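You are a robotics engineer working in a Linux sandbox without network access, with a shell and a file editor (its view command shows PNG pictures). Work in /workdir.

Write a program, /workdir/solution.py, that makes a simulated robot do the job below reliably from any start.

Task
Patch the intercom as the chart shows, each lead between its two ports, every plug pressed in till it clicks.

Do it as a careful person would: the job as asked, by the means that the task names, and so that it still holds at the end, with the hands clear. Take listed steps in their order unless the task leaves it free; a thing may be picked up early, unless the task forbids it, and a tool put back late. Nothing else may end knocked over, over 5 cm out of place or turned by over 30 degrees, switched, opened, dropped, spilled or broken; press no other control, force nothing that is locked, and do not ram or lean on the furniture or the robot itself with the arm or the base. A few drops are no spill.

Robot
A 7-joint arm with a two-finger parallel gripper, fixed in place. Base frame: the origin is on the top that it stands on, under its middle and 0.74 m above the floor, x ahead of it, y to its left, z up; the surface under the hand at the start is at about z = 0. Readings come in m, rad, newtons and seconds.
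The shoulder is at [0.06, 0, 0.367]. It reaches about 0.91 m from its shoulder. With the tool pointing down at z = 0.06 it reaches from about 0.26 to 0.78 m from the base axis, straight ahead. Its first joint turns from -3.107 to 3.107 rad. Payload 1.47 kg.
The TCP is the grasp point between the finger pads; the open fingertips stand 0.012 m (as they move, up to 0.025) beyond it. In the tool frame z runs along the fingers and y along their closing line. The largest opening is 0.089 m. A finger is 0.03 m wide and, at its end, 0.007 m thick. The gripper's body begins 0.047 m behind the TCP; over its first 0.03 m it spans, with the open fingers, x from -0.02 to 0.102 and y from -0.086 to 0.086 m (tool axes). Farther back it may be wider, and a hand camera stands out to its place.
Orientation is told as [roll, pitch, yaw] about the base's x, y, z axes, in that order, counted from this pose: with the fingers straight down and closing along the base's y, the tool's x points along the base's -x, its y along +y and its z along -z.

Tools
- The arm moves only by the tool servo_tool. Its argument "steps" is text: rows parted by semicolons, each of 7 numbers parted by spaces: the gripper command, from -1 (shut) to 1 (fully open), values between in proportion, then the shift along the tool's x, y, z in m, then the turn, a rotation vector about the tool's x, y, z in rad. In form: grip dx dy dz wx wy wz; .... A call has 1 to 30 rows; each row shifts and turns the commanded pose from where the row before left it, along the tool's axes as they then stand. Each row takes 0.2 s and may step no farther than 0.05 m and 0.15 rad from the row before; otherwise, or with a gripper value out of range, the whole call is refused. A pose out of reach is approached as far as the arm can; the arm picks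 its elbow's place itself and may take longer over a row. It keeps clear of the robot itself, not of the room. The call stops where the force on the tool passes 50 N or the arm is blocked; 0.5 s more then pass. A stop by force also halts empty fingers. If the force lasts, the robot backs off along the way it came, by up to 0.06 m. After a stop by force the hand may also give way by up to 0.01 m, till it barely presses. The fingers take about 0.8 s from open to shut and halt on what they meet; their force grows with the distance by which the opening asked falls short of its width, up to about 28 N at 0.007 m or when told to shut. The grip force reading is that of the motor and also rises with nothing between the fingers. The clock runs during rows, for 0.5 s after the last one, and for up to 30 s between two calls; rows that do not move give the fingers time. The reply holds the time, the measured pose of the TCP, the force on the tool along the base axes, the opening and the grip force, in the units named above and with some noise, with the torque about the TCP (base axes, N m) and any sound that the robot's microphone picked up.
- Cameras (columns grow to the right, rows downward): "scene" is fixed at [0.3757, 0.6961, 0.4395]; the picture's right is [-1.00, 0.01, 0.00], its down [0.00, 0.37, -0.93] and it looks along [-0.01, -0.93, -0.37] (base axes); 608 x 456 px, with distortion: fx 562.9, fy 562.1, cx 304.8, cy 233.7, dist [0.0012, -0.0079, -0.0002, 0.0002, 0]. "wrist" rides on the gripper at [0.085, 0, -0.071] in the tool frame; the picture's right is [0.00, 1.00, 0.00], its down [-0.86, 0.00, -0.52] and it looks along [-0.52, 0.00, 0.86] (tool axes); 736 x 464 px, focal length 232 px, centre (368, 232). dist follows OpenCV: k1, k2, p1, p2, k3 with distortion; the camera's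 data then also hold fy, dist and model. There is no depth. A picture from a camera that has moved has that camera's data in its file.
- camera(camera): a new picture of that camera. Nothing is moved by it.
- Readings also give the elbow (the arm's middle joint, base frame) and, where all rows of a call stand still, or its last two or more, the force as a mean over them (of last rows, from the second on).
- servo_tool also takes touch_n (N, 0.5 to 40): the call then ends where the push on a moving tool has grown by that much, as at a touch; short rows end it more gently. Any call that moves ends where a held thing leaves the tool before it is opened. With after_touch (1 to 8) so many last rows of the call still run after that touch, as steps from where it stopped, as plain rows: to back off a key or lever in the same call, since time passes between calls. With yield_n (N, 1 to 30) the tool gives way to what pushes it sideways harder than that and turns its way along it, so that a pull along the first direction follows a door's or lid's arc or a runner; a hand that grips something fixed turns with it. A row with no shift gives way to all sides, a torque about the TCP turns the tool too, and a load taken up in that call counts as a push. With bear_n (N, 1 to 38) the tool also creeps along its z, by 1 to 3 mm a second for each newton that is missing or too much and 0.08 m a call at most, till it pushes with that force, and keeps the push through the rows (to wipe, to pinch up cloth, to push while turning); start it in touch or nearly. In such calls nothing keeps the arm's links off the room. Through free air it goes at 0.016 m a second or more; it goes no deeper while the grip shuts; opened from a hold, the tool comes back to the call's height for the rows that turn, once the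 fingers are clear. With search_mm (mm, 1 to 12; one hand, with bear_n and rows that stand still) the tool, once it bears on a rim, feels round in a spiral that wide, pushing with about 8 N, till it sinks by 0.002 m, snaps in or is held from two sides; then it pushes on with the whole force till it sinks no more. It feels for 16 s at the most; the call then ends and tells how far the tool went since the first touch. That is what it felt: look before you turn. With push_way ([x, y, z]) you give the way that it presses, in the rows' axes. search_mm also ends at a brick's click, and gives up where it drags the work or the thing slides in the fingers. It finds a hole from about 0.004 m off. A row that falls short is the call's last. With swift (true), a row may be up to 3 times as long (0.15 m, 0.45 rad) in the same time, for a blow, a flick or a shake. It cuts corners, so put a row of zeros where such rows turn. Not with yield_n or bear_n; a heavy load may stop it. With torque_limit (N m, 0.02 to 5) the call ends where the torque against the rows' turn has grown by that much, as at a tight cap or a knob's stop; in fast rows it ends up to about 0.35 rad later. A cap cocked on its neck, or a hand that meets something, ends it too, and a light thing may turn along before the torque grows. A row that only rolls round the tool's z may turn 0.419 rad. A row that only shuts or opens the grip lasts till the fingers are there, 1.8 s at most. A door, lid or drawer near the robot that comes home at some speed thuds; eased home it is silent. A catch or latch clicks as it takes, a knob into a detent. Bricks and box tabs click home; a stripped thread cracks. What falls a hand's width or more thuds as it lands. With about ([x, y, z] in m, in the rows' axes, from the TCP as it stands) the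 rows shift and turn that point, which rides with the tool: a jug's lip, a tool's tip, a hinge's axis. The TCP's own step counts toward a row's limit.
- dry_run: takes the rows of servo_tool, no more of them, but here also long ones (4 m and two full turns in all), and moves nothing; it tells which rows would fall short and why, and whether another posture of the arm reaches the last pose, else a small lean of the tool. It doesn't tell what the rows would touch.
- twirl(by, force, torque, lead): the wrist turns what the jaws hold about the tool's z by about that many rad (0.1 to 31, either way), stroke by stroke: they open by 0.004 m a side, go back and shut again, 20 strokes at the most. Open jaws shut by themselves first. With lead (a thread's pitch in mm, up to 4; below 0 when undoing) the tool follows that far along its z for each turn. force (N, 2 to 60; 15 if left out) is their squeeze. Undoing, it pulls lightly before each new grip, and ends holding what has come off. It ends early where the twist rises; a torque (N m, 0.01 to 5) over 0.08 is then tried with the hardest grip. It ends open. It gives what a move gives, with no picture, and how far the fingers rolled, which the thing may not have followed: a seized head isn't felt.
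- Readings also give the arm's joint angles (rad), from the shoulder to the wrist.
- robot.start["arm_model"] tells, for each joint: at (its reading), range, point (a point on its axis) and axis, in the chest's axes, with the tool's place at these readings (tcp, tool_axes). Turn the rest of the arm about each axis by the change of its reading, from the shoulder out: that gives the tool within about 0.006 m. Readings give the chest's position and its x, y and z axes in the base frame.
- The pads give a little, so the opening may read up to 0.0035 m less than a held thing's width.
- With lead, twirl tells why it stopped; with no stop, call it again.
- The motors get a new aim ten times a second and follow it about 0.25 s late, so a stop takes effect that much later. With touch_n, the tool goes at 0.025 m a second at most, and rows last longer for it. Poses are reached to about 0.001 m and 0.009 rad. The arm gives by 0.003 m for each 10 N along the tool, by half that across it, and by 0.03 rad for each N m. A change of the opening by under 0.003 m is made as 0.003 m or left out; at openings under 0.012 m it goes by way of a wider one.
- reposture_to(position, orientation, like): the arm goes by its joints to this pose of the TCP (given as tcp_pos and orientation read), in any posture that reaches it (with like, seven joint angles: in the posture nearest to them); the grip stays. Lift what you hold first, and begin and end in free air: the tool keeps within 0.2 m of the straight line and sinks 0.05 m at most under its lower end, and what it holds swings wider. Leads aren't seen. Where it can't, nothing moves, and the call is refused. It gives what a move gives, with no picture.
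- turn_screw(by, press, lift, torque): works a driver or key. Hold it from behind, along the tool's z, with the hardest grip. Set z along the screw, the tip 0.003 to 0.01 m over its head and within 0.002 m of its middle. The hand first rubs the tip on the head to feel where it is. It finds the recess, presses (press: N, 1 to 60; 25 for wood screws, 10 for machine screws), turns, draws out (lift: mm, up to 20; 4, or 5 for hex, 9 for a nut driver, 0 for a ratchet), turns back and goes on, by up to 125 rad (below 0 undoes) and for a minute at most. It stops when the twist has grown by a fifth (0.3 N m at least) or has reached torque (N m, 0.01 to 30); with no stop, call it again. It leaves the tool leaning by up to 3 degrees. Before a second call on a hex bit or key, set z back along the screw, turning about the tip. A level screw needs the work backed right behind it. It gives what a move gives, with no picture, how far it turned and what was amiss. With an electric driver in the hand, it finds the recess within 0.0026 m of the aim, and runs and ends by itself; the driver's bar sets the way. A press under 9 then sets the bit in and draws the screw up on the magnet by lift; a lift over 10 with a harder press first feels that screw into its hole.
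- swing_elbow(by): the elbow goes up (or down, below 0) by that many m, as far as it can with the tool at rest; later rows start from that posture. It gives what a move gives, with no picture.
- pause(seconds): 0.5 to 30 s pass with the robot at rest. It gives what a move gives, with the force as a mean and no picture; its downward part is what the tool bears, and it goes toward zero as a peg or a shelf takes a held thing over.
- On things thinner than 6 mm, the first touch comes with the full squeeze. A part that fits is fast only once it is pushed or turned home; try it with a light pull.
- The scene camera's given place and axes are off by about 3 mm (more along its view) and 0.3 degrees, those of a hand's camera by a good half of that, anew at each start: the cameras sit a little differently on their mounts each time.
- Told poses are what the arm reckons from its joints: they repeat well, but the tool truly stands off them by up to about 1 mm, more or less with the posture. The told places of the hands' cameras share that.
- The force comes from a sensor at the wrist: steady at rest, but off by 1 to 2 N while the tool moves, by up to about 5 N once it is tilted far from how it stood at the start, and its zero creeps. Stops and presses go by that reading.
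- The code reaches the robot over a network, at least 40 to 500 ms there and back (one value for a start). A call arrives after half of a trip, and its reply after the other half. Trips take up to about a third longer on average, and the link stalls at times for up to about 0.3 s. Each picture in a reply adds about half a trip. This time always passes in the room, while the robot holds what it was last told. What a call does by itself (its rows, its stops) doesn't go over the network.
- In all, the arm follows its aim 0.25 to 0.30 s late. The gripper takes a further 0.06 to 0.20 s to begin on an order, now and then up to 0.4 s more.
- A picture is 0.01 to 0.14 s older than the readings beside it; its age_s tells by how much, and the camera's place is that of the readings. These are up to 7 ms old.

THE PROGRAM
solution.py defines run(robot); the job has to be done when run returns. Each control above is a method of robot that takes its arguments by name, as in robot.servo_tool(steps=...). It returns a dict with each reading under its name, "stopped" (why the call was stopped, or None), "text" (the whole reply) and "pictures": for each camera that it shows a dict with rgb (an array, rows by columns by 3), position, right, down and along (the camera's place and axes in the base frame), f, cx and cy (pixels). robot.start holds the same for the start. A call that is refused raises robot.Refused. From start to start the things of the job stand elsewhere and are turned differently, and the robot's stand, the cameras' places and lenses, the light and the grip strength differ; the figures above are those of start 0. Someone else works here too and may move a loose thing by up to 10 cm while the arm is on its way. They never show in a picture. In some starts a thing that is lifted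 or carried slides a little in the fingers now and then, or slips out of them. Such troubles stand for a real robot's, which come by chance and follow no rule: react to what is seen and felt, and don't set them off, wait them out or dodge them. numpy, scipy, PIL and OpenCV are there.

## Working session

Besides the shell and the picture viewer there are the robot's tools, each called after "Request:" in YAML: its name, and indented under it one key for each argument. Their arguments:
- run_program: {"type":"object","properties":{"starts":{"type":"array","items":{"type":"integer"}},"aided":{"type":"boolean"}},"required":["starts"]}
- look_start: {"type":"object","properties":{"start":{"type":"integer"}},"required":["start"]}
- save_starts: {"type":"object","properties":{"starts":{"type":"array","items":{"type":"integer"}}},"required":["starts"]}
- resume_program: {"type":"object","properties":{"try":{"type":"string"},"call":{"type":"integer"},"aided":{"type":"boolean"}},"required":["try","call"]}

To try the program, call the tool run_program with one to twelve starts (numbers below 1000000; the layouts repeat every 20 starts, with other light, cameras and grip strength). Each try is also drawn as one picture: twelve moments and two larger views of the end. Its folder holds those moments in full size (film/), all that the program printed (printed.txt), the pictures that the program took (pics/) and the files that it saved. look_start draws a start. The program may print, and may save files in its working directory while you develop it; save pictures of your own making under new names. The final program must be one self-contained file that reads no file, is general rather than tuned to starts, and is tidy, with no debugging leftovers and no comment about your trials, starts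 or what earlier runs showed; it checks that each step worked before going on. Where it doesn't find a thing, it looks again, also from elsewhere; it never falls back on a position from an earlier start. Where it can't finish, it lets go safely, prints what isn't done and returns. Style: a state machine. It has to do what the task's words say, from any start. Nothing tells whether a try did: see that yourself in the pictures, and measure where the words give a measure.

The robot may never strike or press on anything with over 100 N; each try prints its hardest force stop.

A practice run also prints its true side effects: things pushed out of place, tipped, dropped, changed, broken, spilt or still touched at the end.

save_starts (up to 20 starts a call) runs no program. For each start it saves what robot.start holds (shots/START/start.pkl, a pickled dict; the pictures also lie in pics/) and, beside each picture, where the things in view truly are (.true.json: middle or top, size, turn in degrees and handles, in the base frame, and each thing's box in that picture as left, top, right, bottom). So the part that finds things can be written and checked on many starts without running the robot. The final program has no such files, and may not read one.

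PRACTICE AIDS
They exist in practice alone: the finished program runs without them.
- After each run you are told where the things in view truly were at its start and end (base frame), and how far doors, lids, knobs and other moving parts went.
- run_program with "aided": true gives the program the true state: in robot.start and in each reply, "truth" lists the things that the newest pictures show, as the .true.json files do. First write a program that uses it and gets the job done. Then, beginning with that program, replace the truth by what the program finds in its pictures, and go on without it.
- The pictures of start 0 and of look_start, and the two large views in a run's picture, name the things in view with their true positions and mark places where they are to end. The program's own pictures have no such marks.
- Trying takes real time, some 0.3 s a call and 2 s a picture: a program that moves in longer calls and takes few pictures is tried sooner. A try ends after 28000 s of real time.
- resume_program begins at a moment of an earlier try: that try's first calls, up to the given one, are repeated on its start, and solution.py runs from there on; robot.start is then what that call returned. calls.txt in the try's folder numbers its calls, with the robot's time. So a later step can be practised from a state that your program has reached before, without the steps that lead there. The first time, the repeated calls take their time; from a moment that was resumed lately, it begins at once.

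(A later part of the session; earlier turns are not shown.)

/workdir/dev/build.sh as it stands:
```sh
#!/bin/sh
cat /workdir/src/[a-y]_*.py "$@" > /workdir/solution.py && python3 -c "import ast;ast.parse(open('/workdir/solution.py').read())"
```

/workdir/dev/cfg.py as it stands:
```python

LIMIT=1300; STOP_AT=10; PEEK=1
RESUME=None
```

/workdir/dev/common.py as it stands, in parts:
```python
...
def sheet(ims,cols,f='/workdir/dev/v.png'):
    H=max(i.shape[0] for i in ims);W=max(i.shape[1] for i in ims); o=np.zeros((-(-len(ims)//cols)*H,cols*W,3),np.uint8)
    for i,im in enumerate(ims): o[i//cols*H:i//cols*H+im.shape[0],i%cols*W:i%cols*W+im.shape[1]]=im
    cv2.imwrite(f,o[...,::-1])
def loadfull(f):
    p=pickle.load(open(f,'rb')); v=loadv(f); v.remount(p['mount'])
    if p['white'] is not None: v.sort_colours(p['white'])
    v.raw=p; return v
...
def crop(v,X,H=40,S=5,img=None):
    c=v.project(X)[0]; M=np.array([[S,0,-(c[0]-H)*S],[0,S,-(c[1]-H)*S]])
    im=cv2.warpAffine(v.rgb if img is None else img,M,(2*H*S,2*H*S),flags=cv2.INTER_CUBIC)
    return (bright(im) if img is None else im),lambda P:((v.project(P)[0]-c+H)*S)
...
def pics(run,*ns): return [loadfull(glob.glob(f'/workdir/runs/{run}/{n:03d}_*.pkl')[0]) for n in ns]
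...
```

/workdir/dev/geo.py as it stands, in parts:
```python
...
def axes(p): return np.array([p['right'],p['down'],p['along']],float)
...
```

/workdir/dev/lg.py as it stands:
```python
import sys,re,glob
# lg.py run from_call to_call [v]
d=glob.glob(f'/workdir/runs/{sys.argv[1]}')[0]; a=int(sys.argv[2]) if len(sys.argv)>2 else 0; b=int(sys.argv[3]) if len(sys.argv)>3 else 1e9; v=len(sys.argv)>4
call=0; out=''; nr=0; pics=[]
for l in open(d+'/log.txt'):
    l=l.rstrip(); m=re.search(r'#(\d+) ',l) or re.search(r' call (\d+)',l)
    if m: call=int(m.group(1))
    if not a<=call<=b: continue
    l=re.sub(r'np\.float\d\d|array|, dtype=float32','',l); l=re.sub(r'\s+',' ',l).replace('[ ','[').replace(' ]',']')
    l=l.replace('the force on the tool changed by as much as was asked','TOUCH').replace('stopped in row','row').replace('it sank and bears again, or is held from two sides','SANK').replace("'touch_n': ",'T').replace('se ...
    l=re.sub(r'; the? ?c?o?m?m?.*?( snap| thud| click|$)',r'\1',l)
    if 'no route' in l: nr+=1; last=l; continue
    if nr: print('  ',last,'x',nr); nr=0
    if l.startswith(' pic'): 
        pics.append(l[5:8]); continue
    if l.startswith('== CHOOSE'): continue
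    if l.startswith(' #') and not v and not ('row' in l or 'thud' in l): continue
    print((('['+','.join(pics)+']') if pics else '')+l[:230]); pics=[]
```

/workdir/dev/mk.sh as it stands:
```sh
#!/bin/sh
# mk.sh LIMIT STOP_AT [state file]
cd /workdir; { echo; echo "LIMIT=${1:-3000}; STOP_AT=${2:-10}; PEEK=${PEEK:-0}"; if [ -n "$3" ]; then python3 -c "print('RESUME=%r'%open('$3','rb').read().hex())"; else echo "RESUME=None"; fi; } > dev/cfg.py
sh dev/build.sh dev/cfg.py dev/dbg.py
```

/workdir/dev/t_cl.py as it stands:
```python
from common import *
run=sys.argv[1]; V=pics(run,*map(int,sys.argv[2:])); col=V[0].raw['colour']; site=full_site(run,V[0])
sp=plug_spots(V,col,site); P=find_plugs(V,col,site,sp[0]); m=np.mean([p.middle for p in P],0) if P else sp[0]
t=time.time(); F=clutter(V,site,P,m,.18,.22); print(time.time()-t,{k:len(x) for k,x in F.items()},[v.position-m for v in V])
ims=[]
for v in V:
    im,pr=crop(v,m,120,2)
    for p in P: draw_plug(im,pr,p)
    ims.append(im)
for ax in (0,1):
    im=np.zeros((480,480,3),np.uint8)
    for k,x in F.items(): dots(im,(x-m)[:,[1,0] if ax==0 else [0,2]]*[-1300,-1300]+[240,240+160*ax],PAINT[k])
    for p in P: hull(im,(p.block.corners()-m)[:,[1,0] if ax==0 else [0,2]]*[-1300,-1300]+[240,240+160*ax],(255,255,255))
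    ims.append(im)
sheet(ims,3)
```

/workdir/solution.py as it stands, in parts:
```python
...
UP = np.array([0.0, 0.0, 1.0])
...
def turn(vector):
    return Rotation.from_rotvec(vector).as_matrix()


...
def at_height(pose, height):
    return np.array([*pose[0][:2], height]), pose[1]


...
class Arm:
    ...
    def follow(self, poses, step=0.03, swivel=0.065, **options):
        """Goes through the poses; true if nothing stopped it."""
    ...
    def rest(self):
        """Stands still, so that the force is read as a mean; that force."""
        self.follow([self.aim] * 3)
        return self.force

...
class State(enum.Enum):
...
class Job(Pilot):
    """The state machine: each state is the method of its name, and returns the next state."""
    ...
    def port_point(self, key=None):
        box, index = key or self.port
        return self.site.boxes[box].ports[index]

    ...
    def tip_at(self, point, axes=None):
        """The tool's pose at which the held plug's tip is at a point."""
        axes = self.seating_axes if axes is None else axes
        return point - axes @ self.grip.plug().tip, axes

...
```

View /workdir/runs/022_start17/film.png

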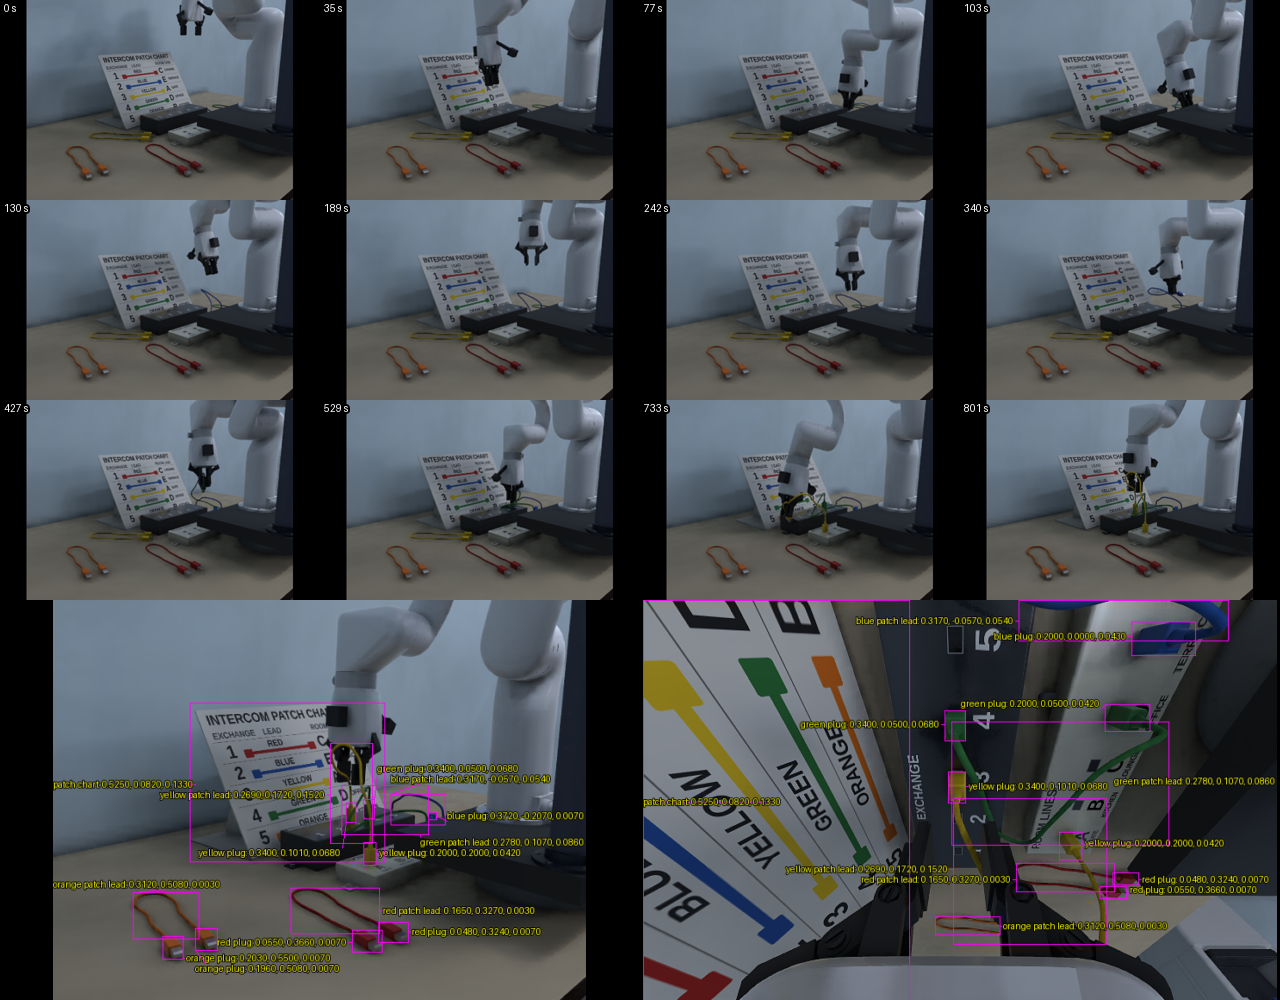

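```bash
cd /workdir && python3 dev/lg.py 022_start1 107 165 v | grep -v repost | cut -c1-200; cd dev; python3 t_cl.py 022_start1 $(grep -A14 "call 107 " ../runs/022_start1/log.txt | grep -o "pic [0-9]*" | head -3 | cut -c5- | sed 's/^0*//')
```

```text
 #107 t231 n1 [0.26 0.147 0.125] F [-0.2 0.6 0.4] w 0.0299 J -0.1 0.1 -2.7
== FIND_PLUG blue (1, 1) call 107 t 231 real 366
 #108 t235 n3 {T5} [0.26 0.147 0.206] F [-0.3 0.5 0.5] w 0.0299 J -0.1 0.1 -2.6
 #113 t242 n5 [0.314 -0.019 0.138] F [-0.3 0.4 0.4] w 0.0299 J -0.0 -0.0 -2.7
[028] plug [0.316 0.124 0.009] nose [-0.64 -0.74 0.18] x.up -0.1 err [-0.5 0.1 0.5] 0deg
 grasps 0 []
 cable 31 [(2.61, (0.012)), (2.65, (0.012))]
== GRASP blue (1, 1) call 116 t 244 real 386
 #119 t254 n3 [0.336 0.147 0.148] F [0.1 0.5 0.6] w 0.0299 J 0.0 0.0 -0.8
 #120 t259 n17 {T5} [0.335 0.147 0.082] F [-0.3 0.2 0.8] w 0.018 J 0.0 -0.0 -0.7
 #121 t260 n1 [0.335 0.147 0.082] F [0.2 0.5 1.1] w 0.0 J 0.0 -0.0 -0.7
 #122 t262 n1 [0.335 0.147 0.082] F [0. 0.3 0.7] w 0.018 J 0.0 -0.0 -0.7
 #123 t262 n1 [0.335 0.147 0.086] F [-0.5 0.3 0.8] w 0.018 J 0.0 -0.0 -0.7
 #124 t266 n3 {T5} [0.336 0.147 0.147] F [-0.2 0.5 0.7] w 0.018 J 0.0 0.0 -0.8
 #125 t267 n1 [0.336 0.148 0.147] F [0. 0.6 0.5] w 0.0299 J 0.0 0.0 -0.8
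== FIND_PLUG blue (1, 1) call 125 t 267 real 404
 #126 t271 n2 {T5} [0.336 0.147 0.208] F [-0.1 0.6 0.5] w 0.0299 J 0.0 0.0 -0.8
 #130 t277 n5 [0.338 -0.026 0.113] F [-0.2 0.3 0.6] w 0.0299 J -0.0 -0.0 -0.8
[031] plug [0.316 0.124 0.009] nose [-0.66 -0.74 0.16] x.up 0.08 err [-0.6 0.5 0.1] 1deg
 grasps 0 []
 cable 0 []
== FIND_PLUG blue (1, 1) call 133 t 281 real 422
[034] plug [0.316 0.124 0.009] nose [-0.65 -0.74 0.15] x.up 0.07 err [-0.4 0.4 0.1] 1deg
 grasps 0 []
 cable 68 [(2.59, (0.022)), (2.6, (0.014))]
== GRASP blue (1, 1) call 140 t 296 real 442
 #142 t304 n3 [0.336 0.16 0.147] F [0.2 0.8 0.9] w 0.0299 J -0.0 -0.0 -1.3
 #143 t308 n17 {T5} [0.336 0.16 0.081] F [0.3 0.6 0.7] w 0.018 J -0.0 0.0 -1.3
 #144 t310 n1 [0.336 0.16 0.081] F [0.2 0.6 0.9] w 0.0 J -0.0 0.0 -1.3
 #145 t311 n1 [0.336 0.16 0.081] F [0. 0.5 0.9] w 0.018 J -0.0 0.0 -1.3
 #146 t312 n1 [0.336 0.16 0.086] F [-0.3 0.7 0.5] w 0.018 J -0.0 0.0 -1.3
 #147 t316 n3 {T5} [0.336 0.16 0.147] F [0.4 0.7 1.2] w 0.018 J -0.0 -0.0 -1.3
 #148 t317 n1 [0.336 0.16 0.147] F [0.2 0.6 0.8] w 0.0299 J -0.0 -0.0 -1.3
== FIND_PLUG blue (1, 1) call 148 t 317 real 459
 #149 t321 n2 {T5} [0.336 0.16 0.207] F [0.3 0.3 0.7] w 0.0299 J -0.0 -0.0 -1.3
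 #154 t328 n3 [0.419 -0.006 0.082] F [0.1 0.2 0.5] w 0.0299 J 0.0 0.7 -2.6
[037] plug [0.316 0.124 0.009] nose [-0.64 -0.75 0.16] x.up -0.01 err [-0.2 0.2 0.7] 1deg
 grasps 0 []
 cable 18 [(2.68, (0.032)), (2.7, (0.032))]
== GRASP blue (1, 1) call 157 t 331 real 476
 #160 t341 n3 [0.33 0.173 0.147] F [0.4 0.4 0.5] w 0.0299 J 0.0 0.0 -1.4
 #161 t346 n17 {T5} [0.331 0.173 0.083] F [-0.2 0.7 0.9] w 0.018 J 0.0 -0.0 -1.4
 #162 t347 n1 [0.33 0.172 0.083] F [-0.1 0.6 0.3] w 0.0 J 0.0 -0.0 -1.4
 #163 t349 n1 [0.33 0.172 0.083] F [0. 0.9 0.6] w 0.018 J 0.0 -0.0 -1.4
 #164 t350 n1 [0.33 0.172 0.087] F [0.3 0.6 0.4] w 0.018 J 0.0 -0.0 -1.4
 #165 t353 n3 {T5} [0.33 0.173 0.148] F [0.1 0.7 0.6] w 0.018 J 0.0 0.0 -1.4
4.273468971252441 {'red': 0, 'orange': 101, 'yellow': 0, 'green': 263, 'blue': 137} [array([-0.166,  0.108,  0.266]), array([-0.074, -0.099,  0.201]), array([ 0.104, -0.052,  0.2  ])]
```

View /workdir/dev/v.png

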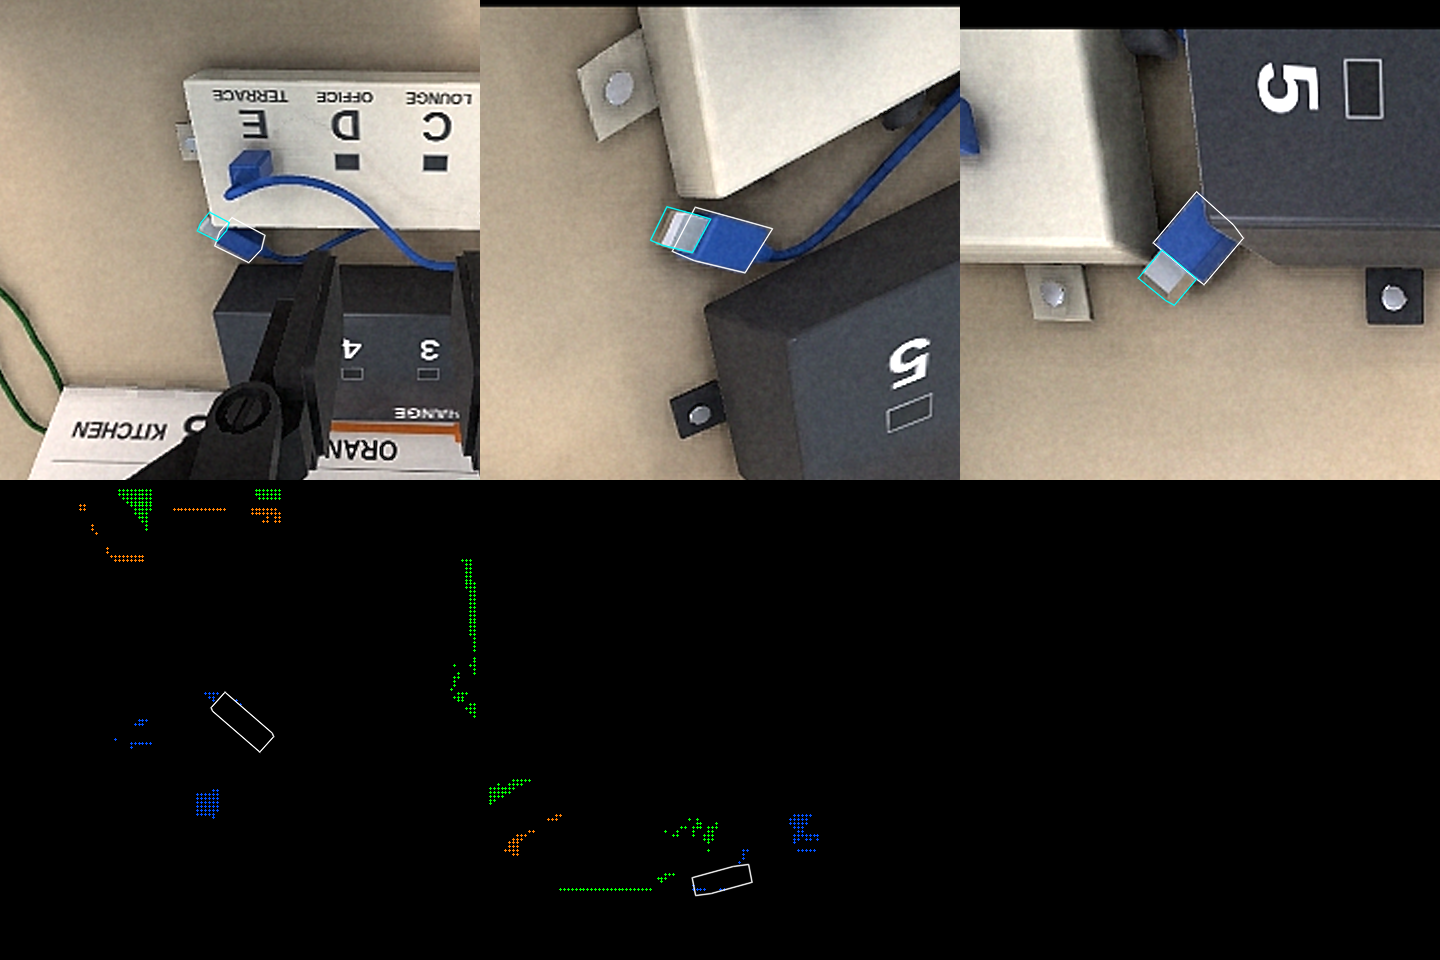

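```bash
cd /workdir && python3 dev/lg.py 022_start9 120 176 v | grep -v repost | cut -c1-150; ls runs/022_start9/*.pkl | sed -n 14,32p | xargs -n1 basename | tr '\n' ' '; cat dev/t_c.py
```

```text
 #120 t216 n9 {T7} [0.341 -0.095 0.107] F [-0.4 -0.5 -0.3] w 0.0141 J -0.1 0.2 1.1 row 7: TOUCH
 #121 t217 n3 [0.34 -0.095 0.107] F [-2. 0.2 3.5] w 0.0141 J -0.1 0.2 1.1
 #122 t218 n3 [0.34 -0.095 0.107] F [-2.3 0.8 8.5] w 0.0141 J -0.1 0.2 1.1
 #123 t219 n3 [0.34 -0.095 0.106] F [-1.6 1.1 10.3] w 0.0141 J -0.1 0.2 1.1
 #124 t221 n3 [0.34 -0.095 0.106] F [-1.9 1.5 15.4] w 0.0141 J -0.1 0.2 1.1
 #125 t222 n3 [0.34 -0.094 0.106] F [-3.2 0.2 18.] w 0.0141 J -0.1 0.2 1.1
 #126 t223 n3 [0.34 -0.095 0.106] F [-1.3 1.6 19.4] w 0.0141 J -0.1 0.2 1.1
 #127 t224 n3 [0.34 -0.094 0.106] F [-2. 0.6 24.2] w 0.0141 J -0.1 0.2 1.1
 #128 t226 n3 [0.34 -0.094 0.106] F [-1.6 0.7 26.2] w 0.0141 J -0.1 0.2 1.1
 #129 t227 n3 [0.34 -0.094 0.105] F [-0.8 0.2 28.4] w 0.0141 J -0.1 0.2 1.1
 #130 t228 n3 [0.339 -0.093 0.104] F [-1. 0.6 29.9] w 0.0141 J -0.1 0.2 1.1
 #131 t229 n3 [0.339 -0.093 0.102] F [-1.1 -0.1 29.7] w 0.0141 J -0.1 0.2 1.1
 #132 t230 n3 [0.339 -0.093 0.101] F [-1.1 0. 29.7] w 0.0141 J -0.1 0.2 1.0
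 #133 t232 n3 [0.339 -0.093 0.099] F [-0.6 -0.7 -0.2] w 0.0141 J -0.1 0.2 1.0 row 3: the force on the tool passed its limit at 50 N (the readings are 
 #134 t233 n3 [0.339 -0.093 0.099] F [-1.7 -0.1 3.5] w 0.0141 J -0.1 0.2 1.0
 #135 t234 n3 [0.339 -0.094 0.099] F [-1.3 2.5 8.4] w 0.0141 J -0.1 0.3 1.0
 #136 t235 n3 [0.339 -0.093 0.099] F [-3.1 -0.2 14.5] w 0.0141 J -0.1 0.2 1.0
 #137 t236 n3 [0.339 -0.093 0.099] F [-1.8 1.2 16.2] w 0.0141 J -0.1 0.2 1.0
 #138 t238 n3 [0.339 -0.093 0.099] F [-2.2 1.8 21.8] w 0.0141 J -0.1 0.2 1.0
 #139 t239 n3 [0.339 -0.093 0.099] F [-2.6 -0.3 24.4] w 0.0141 J -0.1 0.2 1.0
 #140 t240 n3 [0.339 -0.093 0.099] F [-2.3 0. 26.7] w 0.0141 J -0.1 0.2 1.0
== FEEL_LID yellow (1, 2) call 140 t 240 real 459
 #141 t242 n7 [0.339 -0.094 0.142] F [-0.4 0.1 -0.7] w 0.0144 J -0.1 0.1 1.1
[023] #143 t244 n8 {T4} [0.355 -0.094 0.124] F [-0.5 0.2 -0.3] w 0.0144 J -0.1 0.1 1.1
 #144 t247 n13 {T3} [0.355 -0.094 0.106] F [-0.3 0.2 0.2] w 0.0141 J -0.1 0.2 1.1 row 11: TOUCH
== SWEEP yellow (1, 2) call 144 t 247 real 476
 #145 t248 n2 [0.355 -0.094 0.106] F [-0.3 0.1 0.] w 0.0141 J -0.1 0.2 1.1
 #146 t251 n11 {T4} [0.312 -0.093 0.105] F [-0.3 0. -0.1] w 0.0141 J -0.1 0.2 1.1
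 #147 t253 n7 {T4} [0.32 -0.093 0.106] F [-0.3 0.1 -0.1] w 0.0141 J -0.1 0.2 1.1 row 4: TOUCH
== FEEL_LID yellow (1, 2) call 147 t 253 real 489
 #148 t254 n5 [0.339 -0.095 0.135] F [-0.4 0.3 -0.8] w 0.0141 J -0.1 0.1 1.1
[024] #150 t257 n8 {T4} [0.323 -0.095 0.118] F [-0.2 0.3 -0.4] w 0.0141 J -0.1 0.1 1.1
 #151 t259 n13 {T3} [0.324 -0.095 0.105] F [-0.3 0.3 0.1] w 0.0141 J -0.1 0.2 1.1 row 8: TOUCH
== SWEEP yellow (1, 2) call 151 t 259 real 504
 #152 t260 n2 [0.324 -0.094 0.105] F [-0.1 0.2 0.1] w 0.0141 J -0.1 0.2 1.0
 #153 t262 n11 {T4} [0.35 -0.093 0.106] F [-0.2 0.4 -0.6] w 0.0141 J -0.1 0.2 1.1 row 9: TOUCH
 #154 t264 n3 {T4} [0.34 -0.095 0.106] F [-0.3 0.1 -0.7] w 0.0141 J -0.1 0.2 1.1
== PRESS yellow (1, 2) call 154 t 264 real 514
 #155 t265 n3 [0.34 -0.095 0.106] F [-0.2 0.4 -0.4] w 0.0141 J -0.1 0.2 1.1
 #156 t266 n9 {T7} [0.34 -0.095 0.103] F [-0.3 0.3 0.2] w 0.0141 J -0.1 0.2 1.1 row 4: TOUCH
 #157 t279 n3 {'bear_n': 12, 'search_mm': 4} [0.339 -0.089 0.099] F [0. -0.8 0.4] w 0.0141 J -0.1 0.1 1.2 row 3: SANK
 #158 t280 n3 [0.34 -0.09 0.099] F [-1.5 2.6 6.] w 0.0141 J -0.1 0.1 1.2
 #159 t281 n3 [0.339 -0.089 0.099] F [-1.6 0.5 8.3] w 0.0141 J -0.1 0.1 1.2
 #160 t282 n3 [0.339 -0.089 0.099] F [-2.1 0.9 13.8] w 0.0141 J -0.1 0.1 1.2
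 #161 t284 n3 [0.339 -0.089 0.099] F [-1.6 0.7 15.6] w 0.0141 J -0.1 0.1 1.2
 #162 t285 n3 [0.339 -0.089 0.099] F [-2. 1.4 20.9] w 0.0141 J -0.1 0.1 1.2
 #163 t286 n3 [0.339 -0.089 0.099] F [-1.6 1.3 23.] w 0.0141 J -0.1 0.1 1.2
 #164 t287 n3 [0.339 -0.089 0.099] F [-3. 0. 26.1] w 0.0141 J -0.1 0.0 1.2
 #165 t289 n3 [0.339 -0.089 0.099] F [-2.1 1.7 29.7] w 0.0141 J -0.1 0.1 1.2
 #166 t290 n3 [0.339 -0.089 0.098] F [-0.7 1. 29.7] w 0.0141 J -0.1 0.1 1.2
 #167 t291 n3 [0.339 -0.089 0.096] F [-0.9 -0.9 29.5] w 0.0141 J -0.1 0.1 1.2
 #168 t292 n3 [0.338 -0.089 0.093] F [1.8 0. 25.2] w 0.0141 J -0.1 0.1 1.2
 #169 t294 n3 [0.339 -0.089 0.093] F [-1.1 1.8 29.3] w 0.0141 J -0.1 0.1 1.2
 #170 t295 n3 [0.339 -0.089 0.09] F [1. -1.7 25.] w 0.0141 J -0.1 0.1 1.2
== SHOVE yellow (1, 2) call 170 t 295 real 578
 #171 t296 n2 [0.339 -0.09 0.09] F [1.9 -1.3 -1.2] w 0.0141 J -0.1 0.1 1.2
 #172 t297 n1 [0.339 -0.089 0.09] F [-0.5 0.2 0.] w 0.0239 J -0.1 0.1 1.2
 #173 t299 n7 [0.34 -0.091 0.12] F [-0.4 0.3 -0.4] w 0.0239 J -0.1 0.1 1.1
 #174 t300 n1 [0.34 -0.091 0.12] F [-0.4 0.2 -0.3] w 0.008 J -0.1 0.1 1.1
 #175 t306 n28 {T34} [0.341 -0.092 0.096] F [-3.2 1.3 9.8] w 0.0084 J -0.1 0.2 1.1
 #176 t308 n6 [0.34 -0.093 0.12] F [-0.6 0.2 0.] w 0.008 J -0.1 0.1 1.1
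013_stand_up_yellow.pkl 014_feel_lid_yellow.pkl 015_find_plug_yellow.pkl 016_find_plug_yellow.pkl 017_find_plug_yellow.pkl 018_grasp_yellow.pkl 019_stand_up_yellow.pkl 020_stand_up_yellow.pkl 021_feel_lid_yellow.pkl 022_feel_lid_yellow.pkl 023_feel_lid_yellow.pkl 024_feel_lid_yellow.pkl 025_find_plug_yellow.pkl 026_find_plug_yellow.pkl 027_find_plug_yellow.pkl 028_grasp_yellow.pkl 029_stand_up_yellow.pkl 030_stand_up_yellow.pkl 031_feel_lid_yellow.pkl from common import *
# t_c.py run x y z H cols n...
run=sys.argv[1]; X=np.array([float(a) for a in sys.argv[2:5]]); H=int(sys.argv[5]); cols=int(sys.argv[6]); ims=[]
for n,v in zip(sys.argv[7:],pics(run,*map(int,sys.argv[7:]))):
    im,pr=crop(v,X,H,max(1,180//H)); im=np.ascontiguousarray(im); cv2.putText(im,n,(4,16),0,.6,(255,0,255),2); ims.append(im)
sheet(ims,cols)
```

```bash
cd /workdir/dev && cat > t_h.py <<'EOF'
from common import *
# t_h.py run cols n... : crop round the fingertips
run=sys.argv[1]; ims=[]
for n,v in zip(sys.argv[3:],pics(run,*map(int,sys.argv[3:]))):
    im,pr=crop(v,v.tcp+v.tool@[0,0,.03],90,2); im=np.ascontiguousarray(im); cv2.putText(im,n,(4,16),0,.6,(255,0,255),2); ims.append(im)
sheet(ims,int(sys.argv[2]))
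EOF
python3 t_h.py 022_start9 4 18 19 20 21 22 23 31 32; python3 lg.py 022_start9 104 120 v | cut -c1-140
```

```text
 #104 t186 n1 [0.359 0.049 0.096] F [-1.1 10. 2.2] w 0.0141 J 0.3 -0.0 1.7
 turned 0.06
[020] held [9.6 17.6] 0.06 seen None true pv [5.9 -2.6 24.3] sl 0.01 tiperr [5. -5.4 -5.6]
 #106 t188 n5 [0.359 0.056 0.115] F [0. -0.1 -0.4] w 0.0141 J 0.3 0.0 1.8
== STAND_UP yellow (1, 2) call 106 t 188 real 324
== BRING yellow (1, 2) call 106 t 188 real 324
 #107 t197 n8 {T5} [0.34 -0.094 0.166] F [-0.2 0.1 -0.3] w 0.0141 J -0.1 0.1 1.2
 #108 t199 n1 {T5} [0.339 -0.095 0.136] F [-0.5 -0.1 -0.4] w 0.0141 J -0.1 0.1 1.1
== FEEL_LID yellow (1, 2) call 108 t 199 real 352
 #109 t200 n2 [0.339 -0.095 0.137] F [-0.2 -0.2 -0.6] w 0.0141 J -0.1 0.1 1.1
[021] #111 t202 n8 {T4} [0.323 -0.095 0.118] F [-0.2 0.1 -0.5] w 0.0141 J -0.1 0.1 1.1
 #112 t204 n13 {T3} [0.324 -0.095 0.112] F [-0.7 -0.1 0.1] w 0.0141 J -0.1 0.1 1.1 row 5: TOUCH
== FEEL_LID yellow (1, 2) call 112 t 204 real 366
 #113 t206 n6 [0.339 -0.094 0.142] F [-0.4 0. -0.6] w 0.0141 J -0.1 0.1 1.1
[022] #115 t208 n8 {T4} [0.339 -0.111 0.123] F [-0.3 0.1 -0.8] w 0.0141 J -0.1 0.1 1.1
 #116 t210 n13 {T3} [0.338 -0.11 0.112] F [-0.7 0. -0.2] w 0.0141 J -0.1 0.1 1.0 row 8: TOUCH
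== SWEEP yellow (1, 2) call 116 t 210 real 383
 #117 t211 n2 [0.341 -0.111 0.113] F [-0.4 0. -0.1] w 0.0141 J -0.1 0.2 1.0
 #118 t212 n4 {T4} [0.34 -0.095 0.113] F [-0.4 -0.1 -0.5] w 0.0141 J -0.1 0.2 1.1
== PRESS yellow (1, 2) call 118 t 212 real 388
 #119 t214 n3 [0.34 -0.095 0.113] F [-0.4 0. -0.5] w 0.0141 J -0.1 0.2 1.1
 #120 t216 n9 {T7} [0.341 -0.095 0.107] F [-0.4 -0.5 -0.3] w 0.0141 J -0.1 0.2 1.1 row 7: TOUCH
```

View /workdir/dev/v.png

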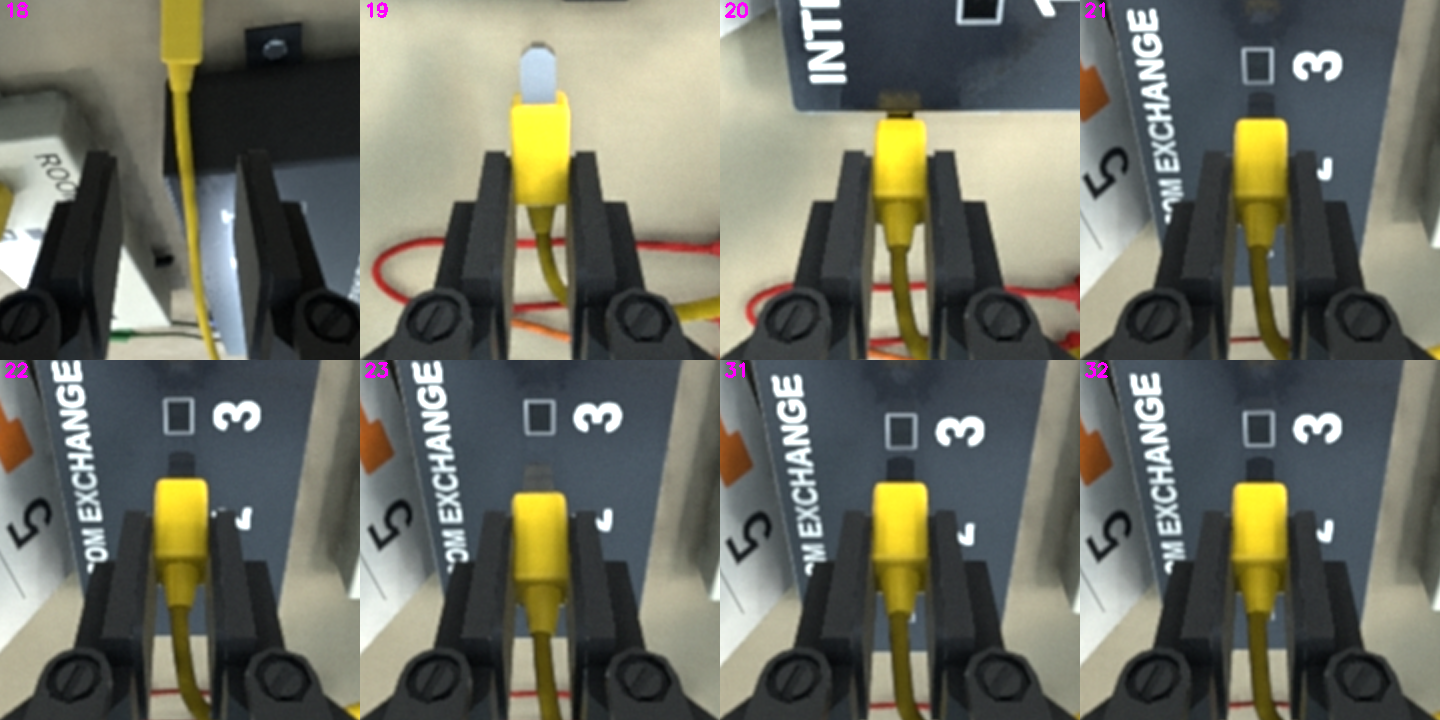

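```bash
cd /workdir && ls runs/022_start9/state_011* && cat > dev/exp20.py <<'EOF'

def press(self):
    arm, mouth, port = self.arm, self.tip_at(self.port_point()), self.port_point()
    idle=arm.rest(); t0=np.array(arm.reply['torque'])
    def show(tag):
        f=arm.force-idle; t=np.array(arm.reply['torque'])-t0; m=t-np.cross(port-0.003*UP-arm.position,f)
        print(tag,f'd{(mouth[0][2]-arm.position[2])*1000:.1f} F',(f@arm.axes).round(1),'M',(m@arm.axes).round(3),arm.reply.get('heard') or '')
    arm.follow([at_height(mouth, mouth[0][2] - 0.016)], step=0.002, touch_n=7)
    def step(down,rock=0):
        f=arm.force-idle; R=turn(rock*arm.aim[1][:,1]); c=port-0.003*UP
        arm.follow([(c+R@(arm.aim[0]-c)+np.clip(0.0006*f,-.002,.002)*[1,1,0]-down*UP,R@arm.aim[1])]*3); show(f'r{rock:+.2f}')
    for i in range(6): step(.0015)
    for r in (-.03,)*2+(.03,)*9:
        step(.001 if (arm.force-idle)[2]<22 else 0,r)
        if arm.clicks: break
    return State.DONE
Job.press=press
EOF
sh dev/mk.sh 600 10 runs/022_start9/state_0118.st; cat dev/exp20.py >> solution.py
```

```text
runs/022_start9/state_0112.st
runs/022_start9/state_0116.st
runs/022_start9/state_0118.st
```

Request:
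resume_program:
  try: "022_start9"
  call: 118

```text
start 9: the program ran to its end; ended at 236 s after 19 calls; force stops 0; side effects: ic yellow lead b is still touched; ic yellow lead is still touched; picture: runs/023_start9/film.png
truly, at the start (base frame, m): red patch lead middle [0.366, 0.204, 0.005]; red plug middle [0.248, 0.232, 0.007], turned -95.0 degrees; red plug middle [0.253, 0.18, 0.007], turned -90.0 degrees; blue patch lead middle [0.384, -0.334, 0.003]; blue plug middle [0.284, -0.287, 0.007], turned -78.0 degrees; blue plug middle [0.293, -0.329, 0.007], turned -78.0 degrees; yellow patch lead middle [0.366, 0.169, 0.005]; yellow plug middle [0.267, 0.103, 0.007], turned -48.0 degrees; yellow plug middle [0.3, 0.076, 0.007], turned -48.0 degrees; green patch lead middle [0.274, -0.362, 0.003]; green plug middle [0.182, -0.287, 0.007], turned -109.0 degrees; green plug middle [0.168, -0.327, 0.007], turned -109.0 degrees; orange patch lead middle [0.357, 0.279, 0.003]; orange plug middle [0.252, 0.331, 0.007], turned -106.0 degrees; orange plug middle [0.241, 0.291, 0.007], turned -106.0 degrees; patch chart middle [0.521, -0.177, 0.133], turned -80.0 degrees
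truly, at the end (base frame, m): red patch lead middle [0.366, 0.206, 0.003]; red plug middle [0.249, 0.232, 0.007], turned -93.0 degrees; red plug middle [0.253, 0.18, 0.007], turned -90.0 degrees; blue patch lead middle [0.384, -0.334, 0.003]; blue plug middle [0.284, -0.287, 0.007], turned -78.0 degrees; blue plug middle [0.293, -0.329, 0.007], turned -78.0 degrees; yellow patch lead middle [0.246, -0.07, 0.107]; yellow plug middle [0.2, 0.0, 0.042], turned -90.0 degrees; yellow plug middle [0.34, -0.095, 0.073], turned 90.0 degrees; green patch lead middle [0.274, -0.362, 0.003]; green plug middle [0.182, -0.287, 0.007], turned -109.0 degrees; green plug middle [0.168, -0.327, 0.007], turned -109.0 degrees; orange patch lead middle [0.357, 0.279, 0.003]; orange plug middle [0.252, 0.331, 0.007], turned -106.0 degrees; orange plug middle [0.241, 0.291, 0.007], turned -106.0 degrees; patch chart middle [0.521, -0.177, 0.133], turned -80.0 degrees
r+0.00 d5.7 F [-0.3  1.8 -3.9] M [-0.039 -0.096 -0.127] 
r+0.00 d5.7 F [-1.4  2.1 -8.6] M [-0.002 -0.068 -0.131] 
r+0.00 d5.7 F [ -1.1   1.6 -10.6] M [ 0.015 -0.142 -0.139] 
r+0.00 d6.1 F [ -2.4   1.8 -15.3] M [ 0.003 -0.037 -0.151] 
r+0.00 d6.2 F [ -2.1  -0.3 -16.5] M [-0.04  -0.038 -0.157] 
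r+0.00 d6.3 F [ -0.6   0.9 -19.6] M [ 0.003 -0.094 -0.136] 
r-0.03 d6.4 F [ -3.7   0.2 -21.8] M [-0.099 -0.055 -0.163] 
r-0.03 d6.9 F [ -2.3  -0.5 -21. ] M [-0.041 -0.1   -0.104] 
r+0.03 d7.2 F [ -0.3   0.5 -21.2] M [ 0.005 -0.172 -0.222] 
r+0.03 d7.6 F [ -2.1   0.  -24.2] M [-0.048 -0.193 -0.036] 
r+0.03 d8.1 F [  2.7   0.2 -23.4] M [-0.05  -0.273 -0.029] 
r+0.03 d8.3 F [ -0.2  -0.9 -22.1] M [-0.04  -0.234 -0.052] 
r+0.03 d8.5 F [  2.9  -0.5 -21.7] M [-0.07  -0.239 -0.108] 
r+0.03 d8.7 F [  2.2   1.6 -26.6] M [-0.033 -0.204 -0.076] 
r+0.03 d9.1 F [  3.8  -1.1 -24.9] M [-0.097 -0.21  -0.08 ] 
r+0.03 d9.3 F [  5.3   0.3 -26.4] M [-0.042 -0.24  -0.14 ] 
r+0.03 d9.8 F [  4.1  -0.3 -27.8] M [-0.037 -0.263 -0.084] 
p | seated 1 t 236 real 60 Counter()
```

```bash
cd /workdir && cat > dev/exp20.py <<'EOF'

def press(self):
    arm, mouth, port = self.arm, self.tip_at(self.port_point()), self.port_point()
    idle=arm.rest(); t0=np.array(arm.reply['torque'])
    def wrench():
        f=arm.force-idle; t=np.array(arm.reply['torque'])-t0; return f,t-np.cross(port-0.003*UP-arm.position,f)
    def show(tag):
        f,m=wrench()
        print(tag,f'd{(mouth[0][2]-arm.position[2])*1000:.1f} F',(f@arm.axes).round(1),'M',(m@arm.axes).round(3),arm.reply.get('heard') or '')
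    arm.follow([at_height(mouth, mouth[0][2] - 0.016)], step=0.002, touch_n=7)
    def step(down,rock=0):
        f=arm.force-idle; R=turn(rock*arm.aim[1][:,1]); c=port-0.003*UP
        arm.follow([(c+R@(arm.aim[0]-c)+np.clip(0.0006*f,-.002,.002)*[1,1,0]-down*UP,R@arm.aim[1])]*4); show(f'r{rock:+.2f}')
    for i in range(3): step(.002)
    for i in range(16):
        f,m=wrench()
        step(.0015 if f[2]<24 else 0,np.clip(.5*m@arm.axes[:,1],-.04,.04))
        if arm.clicks: break
    return State.DONE
Job.press=press
EOF
sh dev/mk.sh 600 10 runs/022_start9/state_0118.st; cat dev/exp20.py >> solution.py
```

```text
(no output)
```

Request:
resume_program:
  try: "022_start9"
  call: 118

```text
start 9: the program ran to its end; ended at 227 s after 10 calls; force stops 0; side effects: ic yellow lead b is still touched; ic yellow lead is still touched; picture: runs/024_start9/film.png
truly, at the start (base frame, m): red patch lead middle [0.366, 0.204, 0.005]; red plug middle [0.248, 0.232, 0.007], turned -95.0 degrees; red plug middle [0.253, 0.18, 0.007], turned -90.0 degrees; blue patch lead middle [0.384, -0.334, 0.003]; blue plug middle [0.284, -0.287, 0.007], turned -78.0 degrees; blue plug middle [0.293, -0.329, 0.007], turned -78.0 degrees; yellow patch lead middle [0.366, 0.169, 0.005]; yellow plug middle [0.267, 0.103, 0.007], turned -48.0 degrees; yellow plug middle [0.3, 0.076, 0.007], turned -48.0 degrees; green patch lead middle [0.274, -0.362, 0.003]; green plug middle [0.182, -0.287, 0.007], turned -109.0 degrees; green plug middle [0.168, -0.327, 0.007], turned -109.0 degrees; orange patch lead middle [0.357, 0.279, 0.003]; orange plug middle [0.252, 0.331, 0.007], turned -106.0 degrees; orange plug middle [0.241, 0.291, 0.007], turned -106.0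 degrees; patch chart middle [0.521, -0.177, 0.133], turned -80.0 degrees
truly, at the end (base frame, m): red patch lead middle [0.366, 0.206, 0.003]; red plug middle [0.249, 0.232, 0.007], turned -93.0 degrees; red plug middle [0.253, 0.18, 0.007], turned -90.0 degrees; blue patch lead middle [0.384, -0.334, 0.003]; blue plug middle [0.284, -0.287, 0.007], turned -78.0 degrees; blue plug middle [0.293, -0.329, 0.007], turned -78.0 degrees; yellow patch lead middle [0.245, -0.076, 0.105]; yellow plug middle [0.2, 0.0, 0.042], turned -90.0 degrees; yellow plug middle [0.34, -0.099, 0.067], turned 90.0 degrees; green patch lead middle [0.274, -0.362, 0.003]; green plug middle [0.182, -0.287, 0.007], turned -109.0 degrees; green plug middle [0.168, -0.327, 0.007], turned -109.0 degrees; orange patch lead middle [0.357, 0.279, 0.003]; orange plug middle [0.252, 0.331, 0.007], turned -106.0 degrees; orange plug middle [0.241, 0.291, 0.007], turned -106.0 degrees; patch chart middle [0.521, -0.177, 0.133], turned -80.0 degrees
r+0.00 d5.6 F [-0.8  2.  -7.3] M [-0.047 -0.116 -0.128] 
r+0.00 d5.7 F [ -1.8   2.3 -12. ] M [-0.08  -0.103 -0.128] 
r+0.00 d5.8 F [ -2.2   1.8 -15.8] M [ 0.019 -0.117 -0.151] 
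r-0.04 d6.3 F [ -2.7   1.3 -17.1] M [-0.065 -0.126 -0.159] 
r-0.04 d7.1 F [ -1.6  -0.3 -16.5] M [ 0.028 -0.085 -0.053] 
r-0.04 d8.4 F [ -4.8   0.5 -18.4] M [-0.047 -0.102 -0.091] 
r-0.04 d10.8 F [ -0.4  -1.1 -14.1] M [ 0.018 -0.114 -0.045] 
r-0.04 d13.8 F [-2.7 -3.3 -8.8] M [-0.031 -0.04   0.005] snap
p | seated 1 t 227 real 29 Counter({'snap': 1})
```

```bash
cd /workdir/dev && ls ../runs/022_start4/*feel_lid* ../runs/022_start1/*feel_lid* | xargs -n1 basename | cut -c1-3 | tr '\n' ' '; python3 - <<'EOF'
exec(open('/workdir/dev/common.py').read())
ims=[]
for run in ('022_start4','022_start1'):
    fs=sorted(glob.glob(f'/workdir/runs/{run}/*feel_lid*')); last=-9
    for f in fs:
        n=int(os.path.basename(f)[:3])
        if n-last>1:
            v=loadfull(f); im,pr=crop(v,v.tcp+v.tool@[0,0,.07],90,2); im=np.ascontiguousarray(im); cv2.putText(im,str(n),(4,16),0,.6,(255,0,255),2); ims.append(im)
        last=n
sheet(ims,4)
EOF
```

```text
023 024 025 044 051 052 053 017 018 019 038 039 040 047 048 049 056 057 058 059 
```

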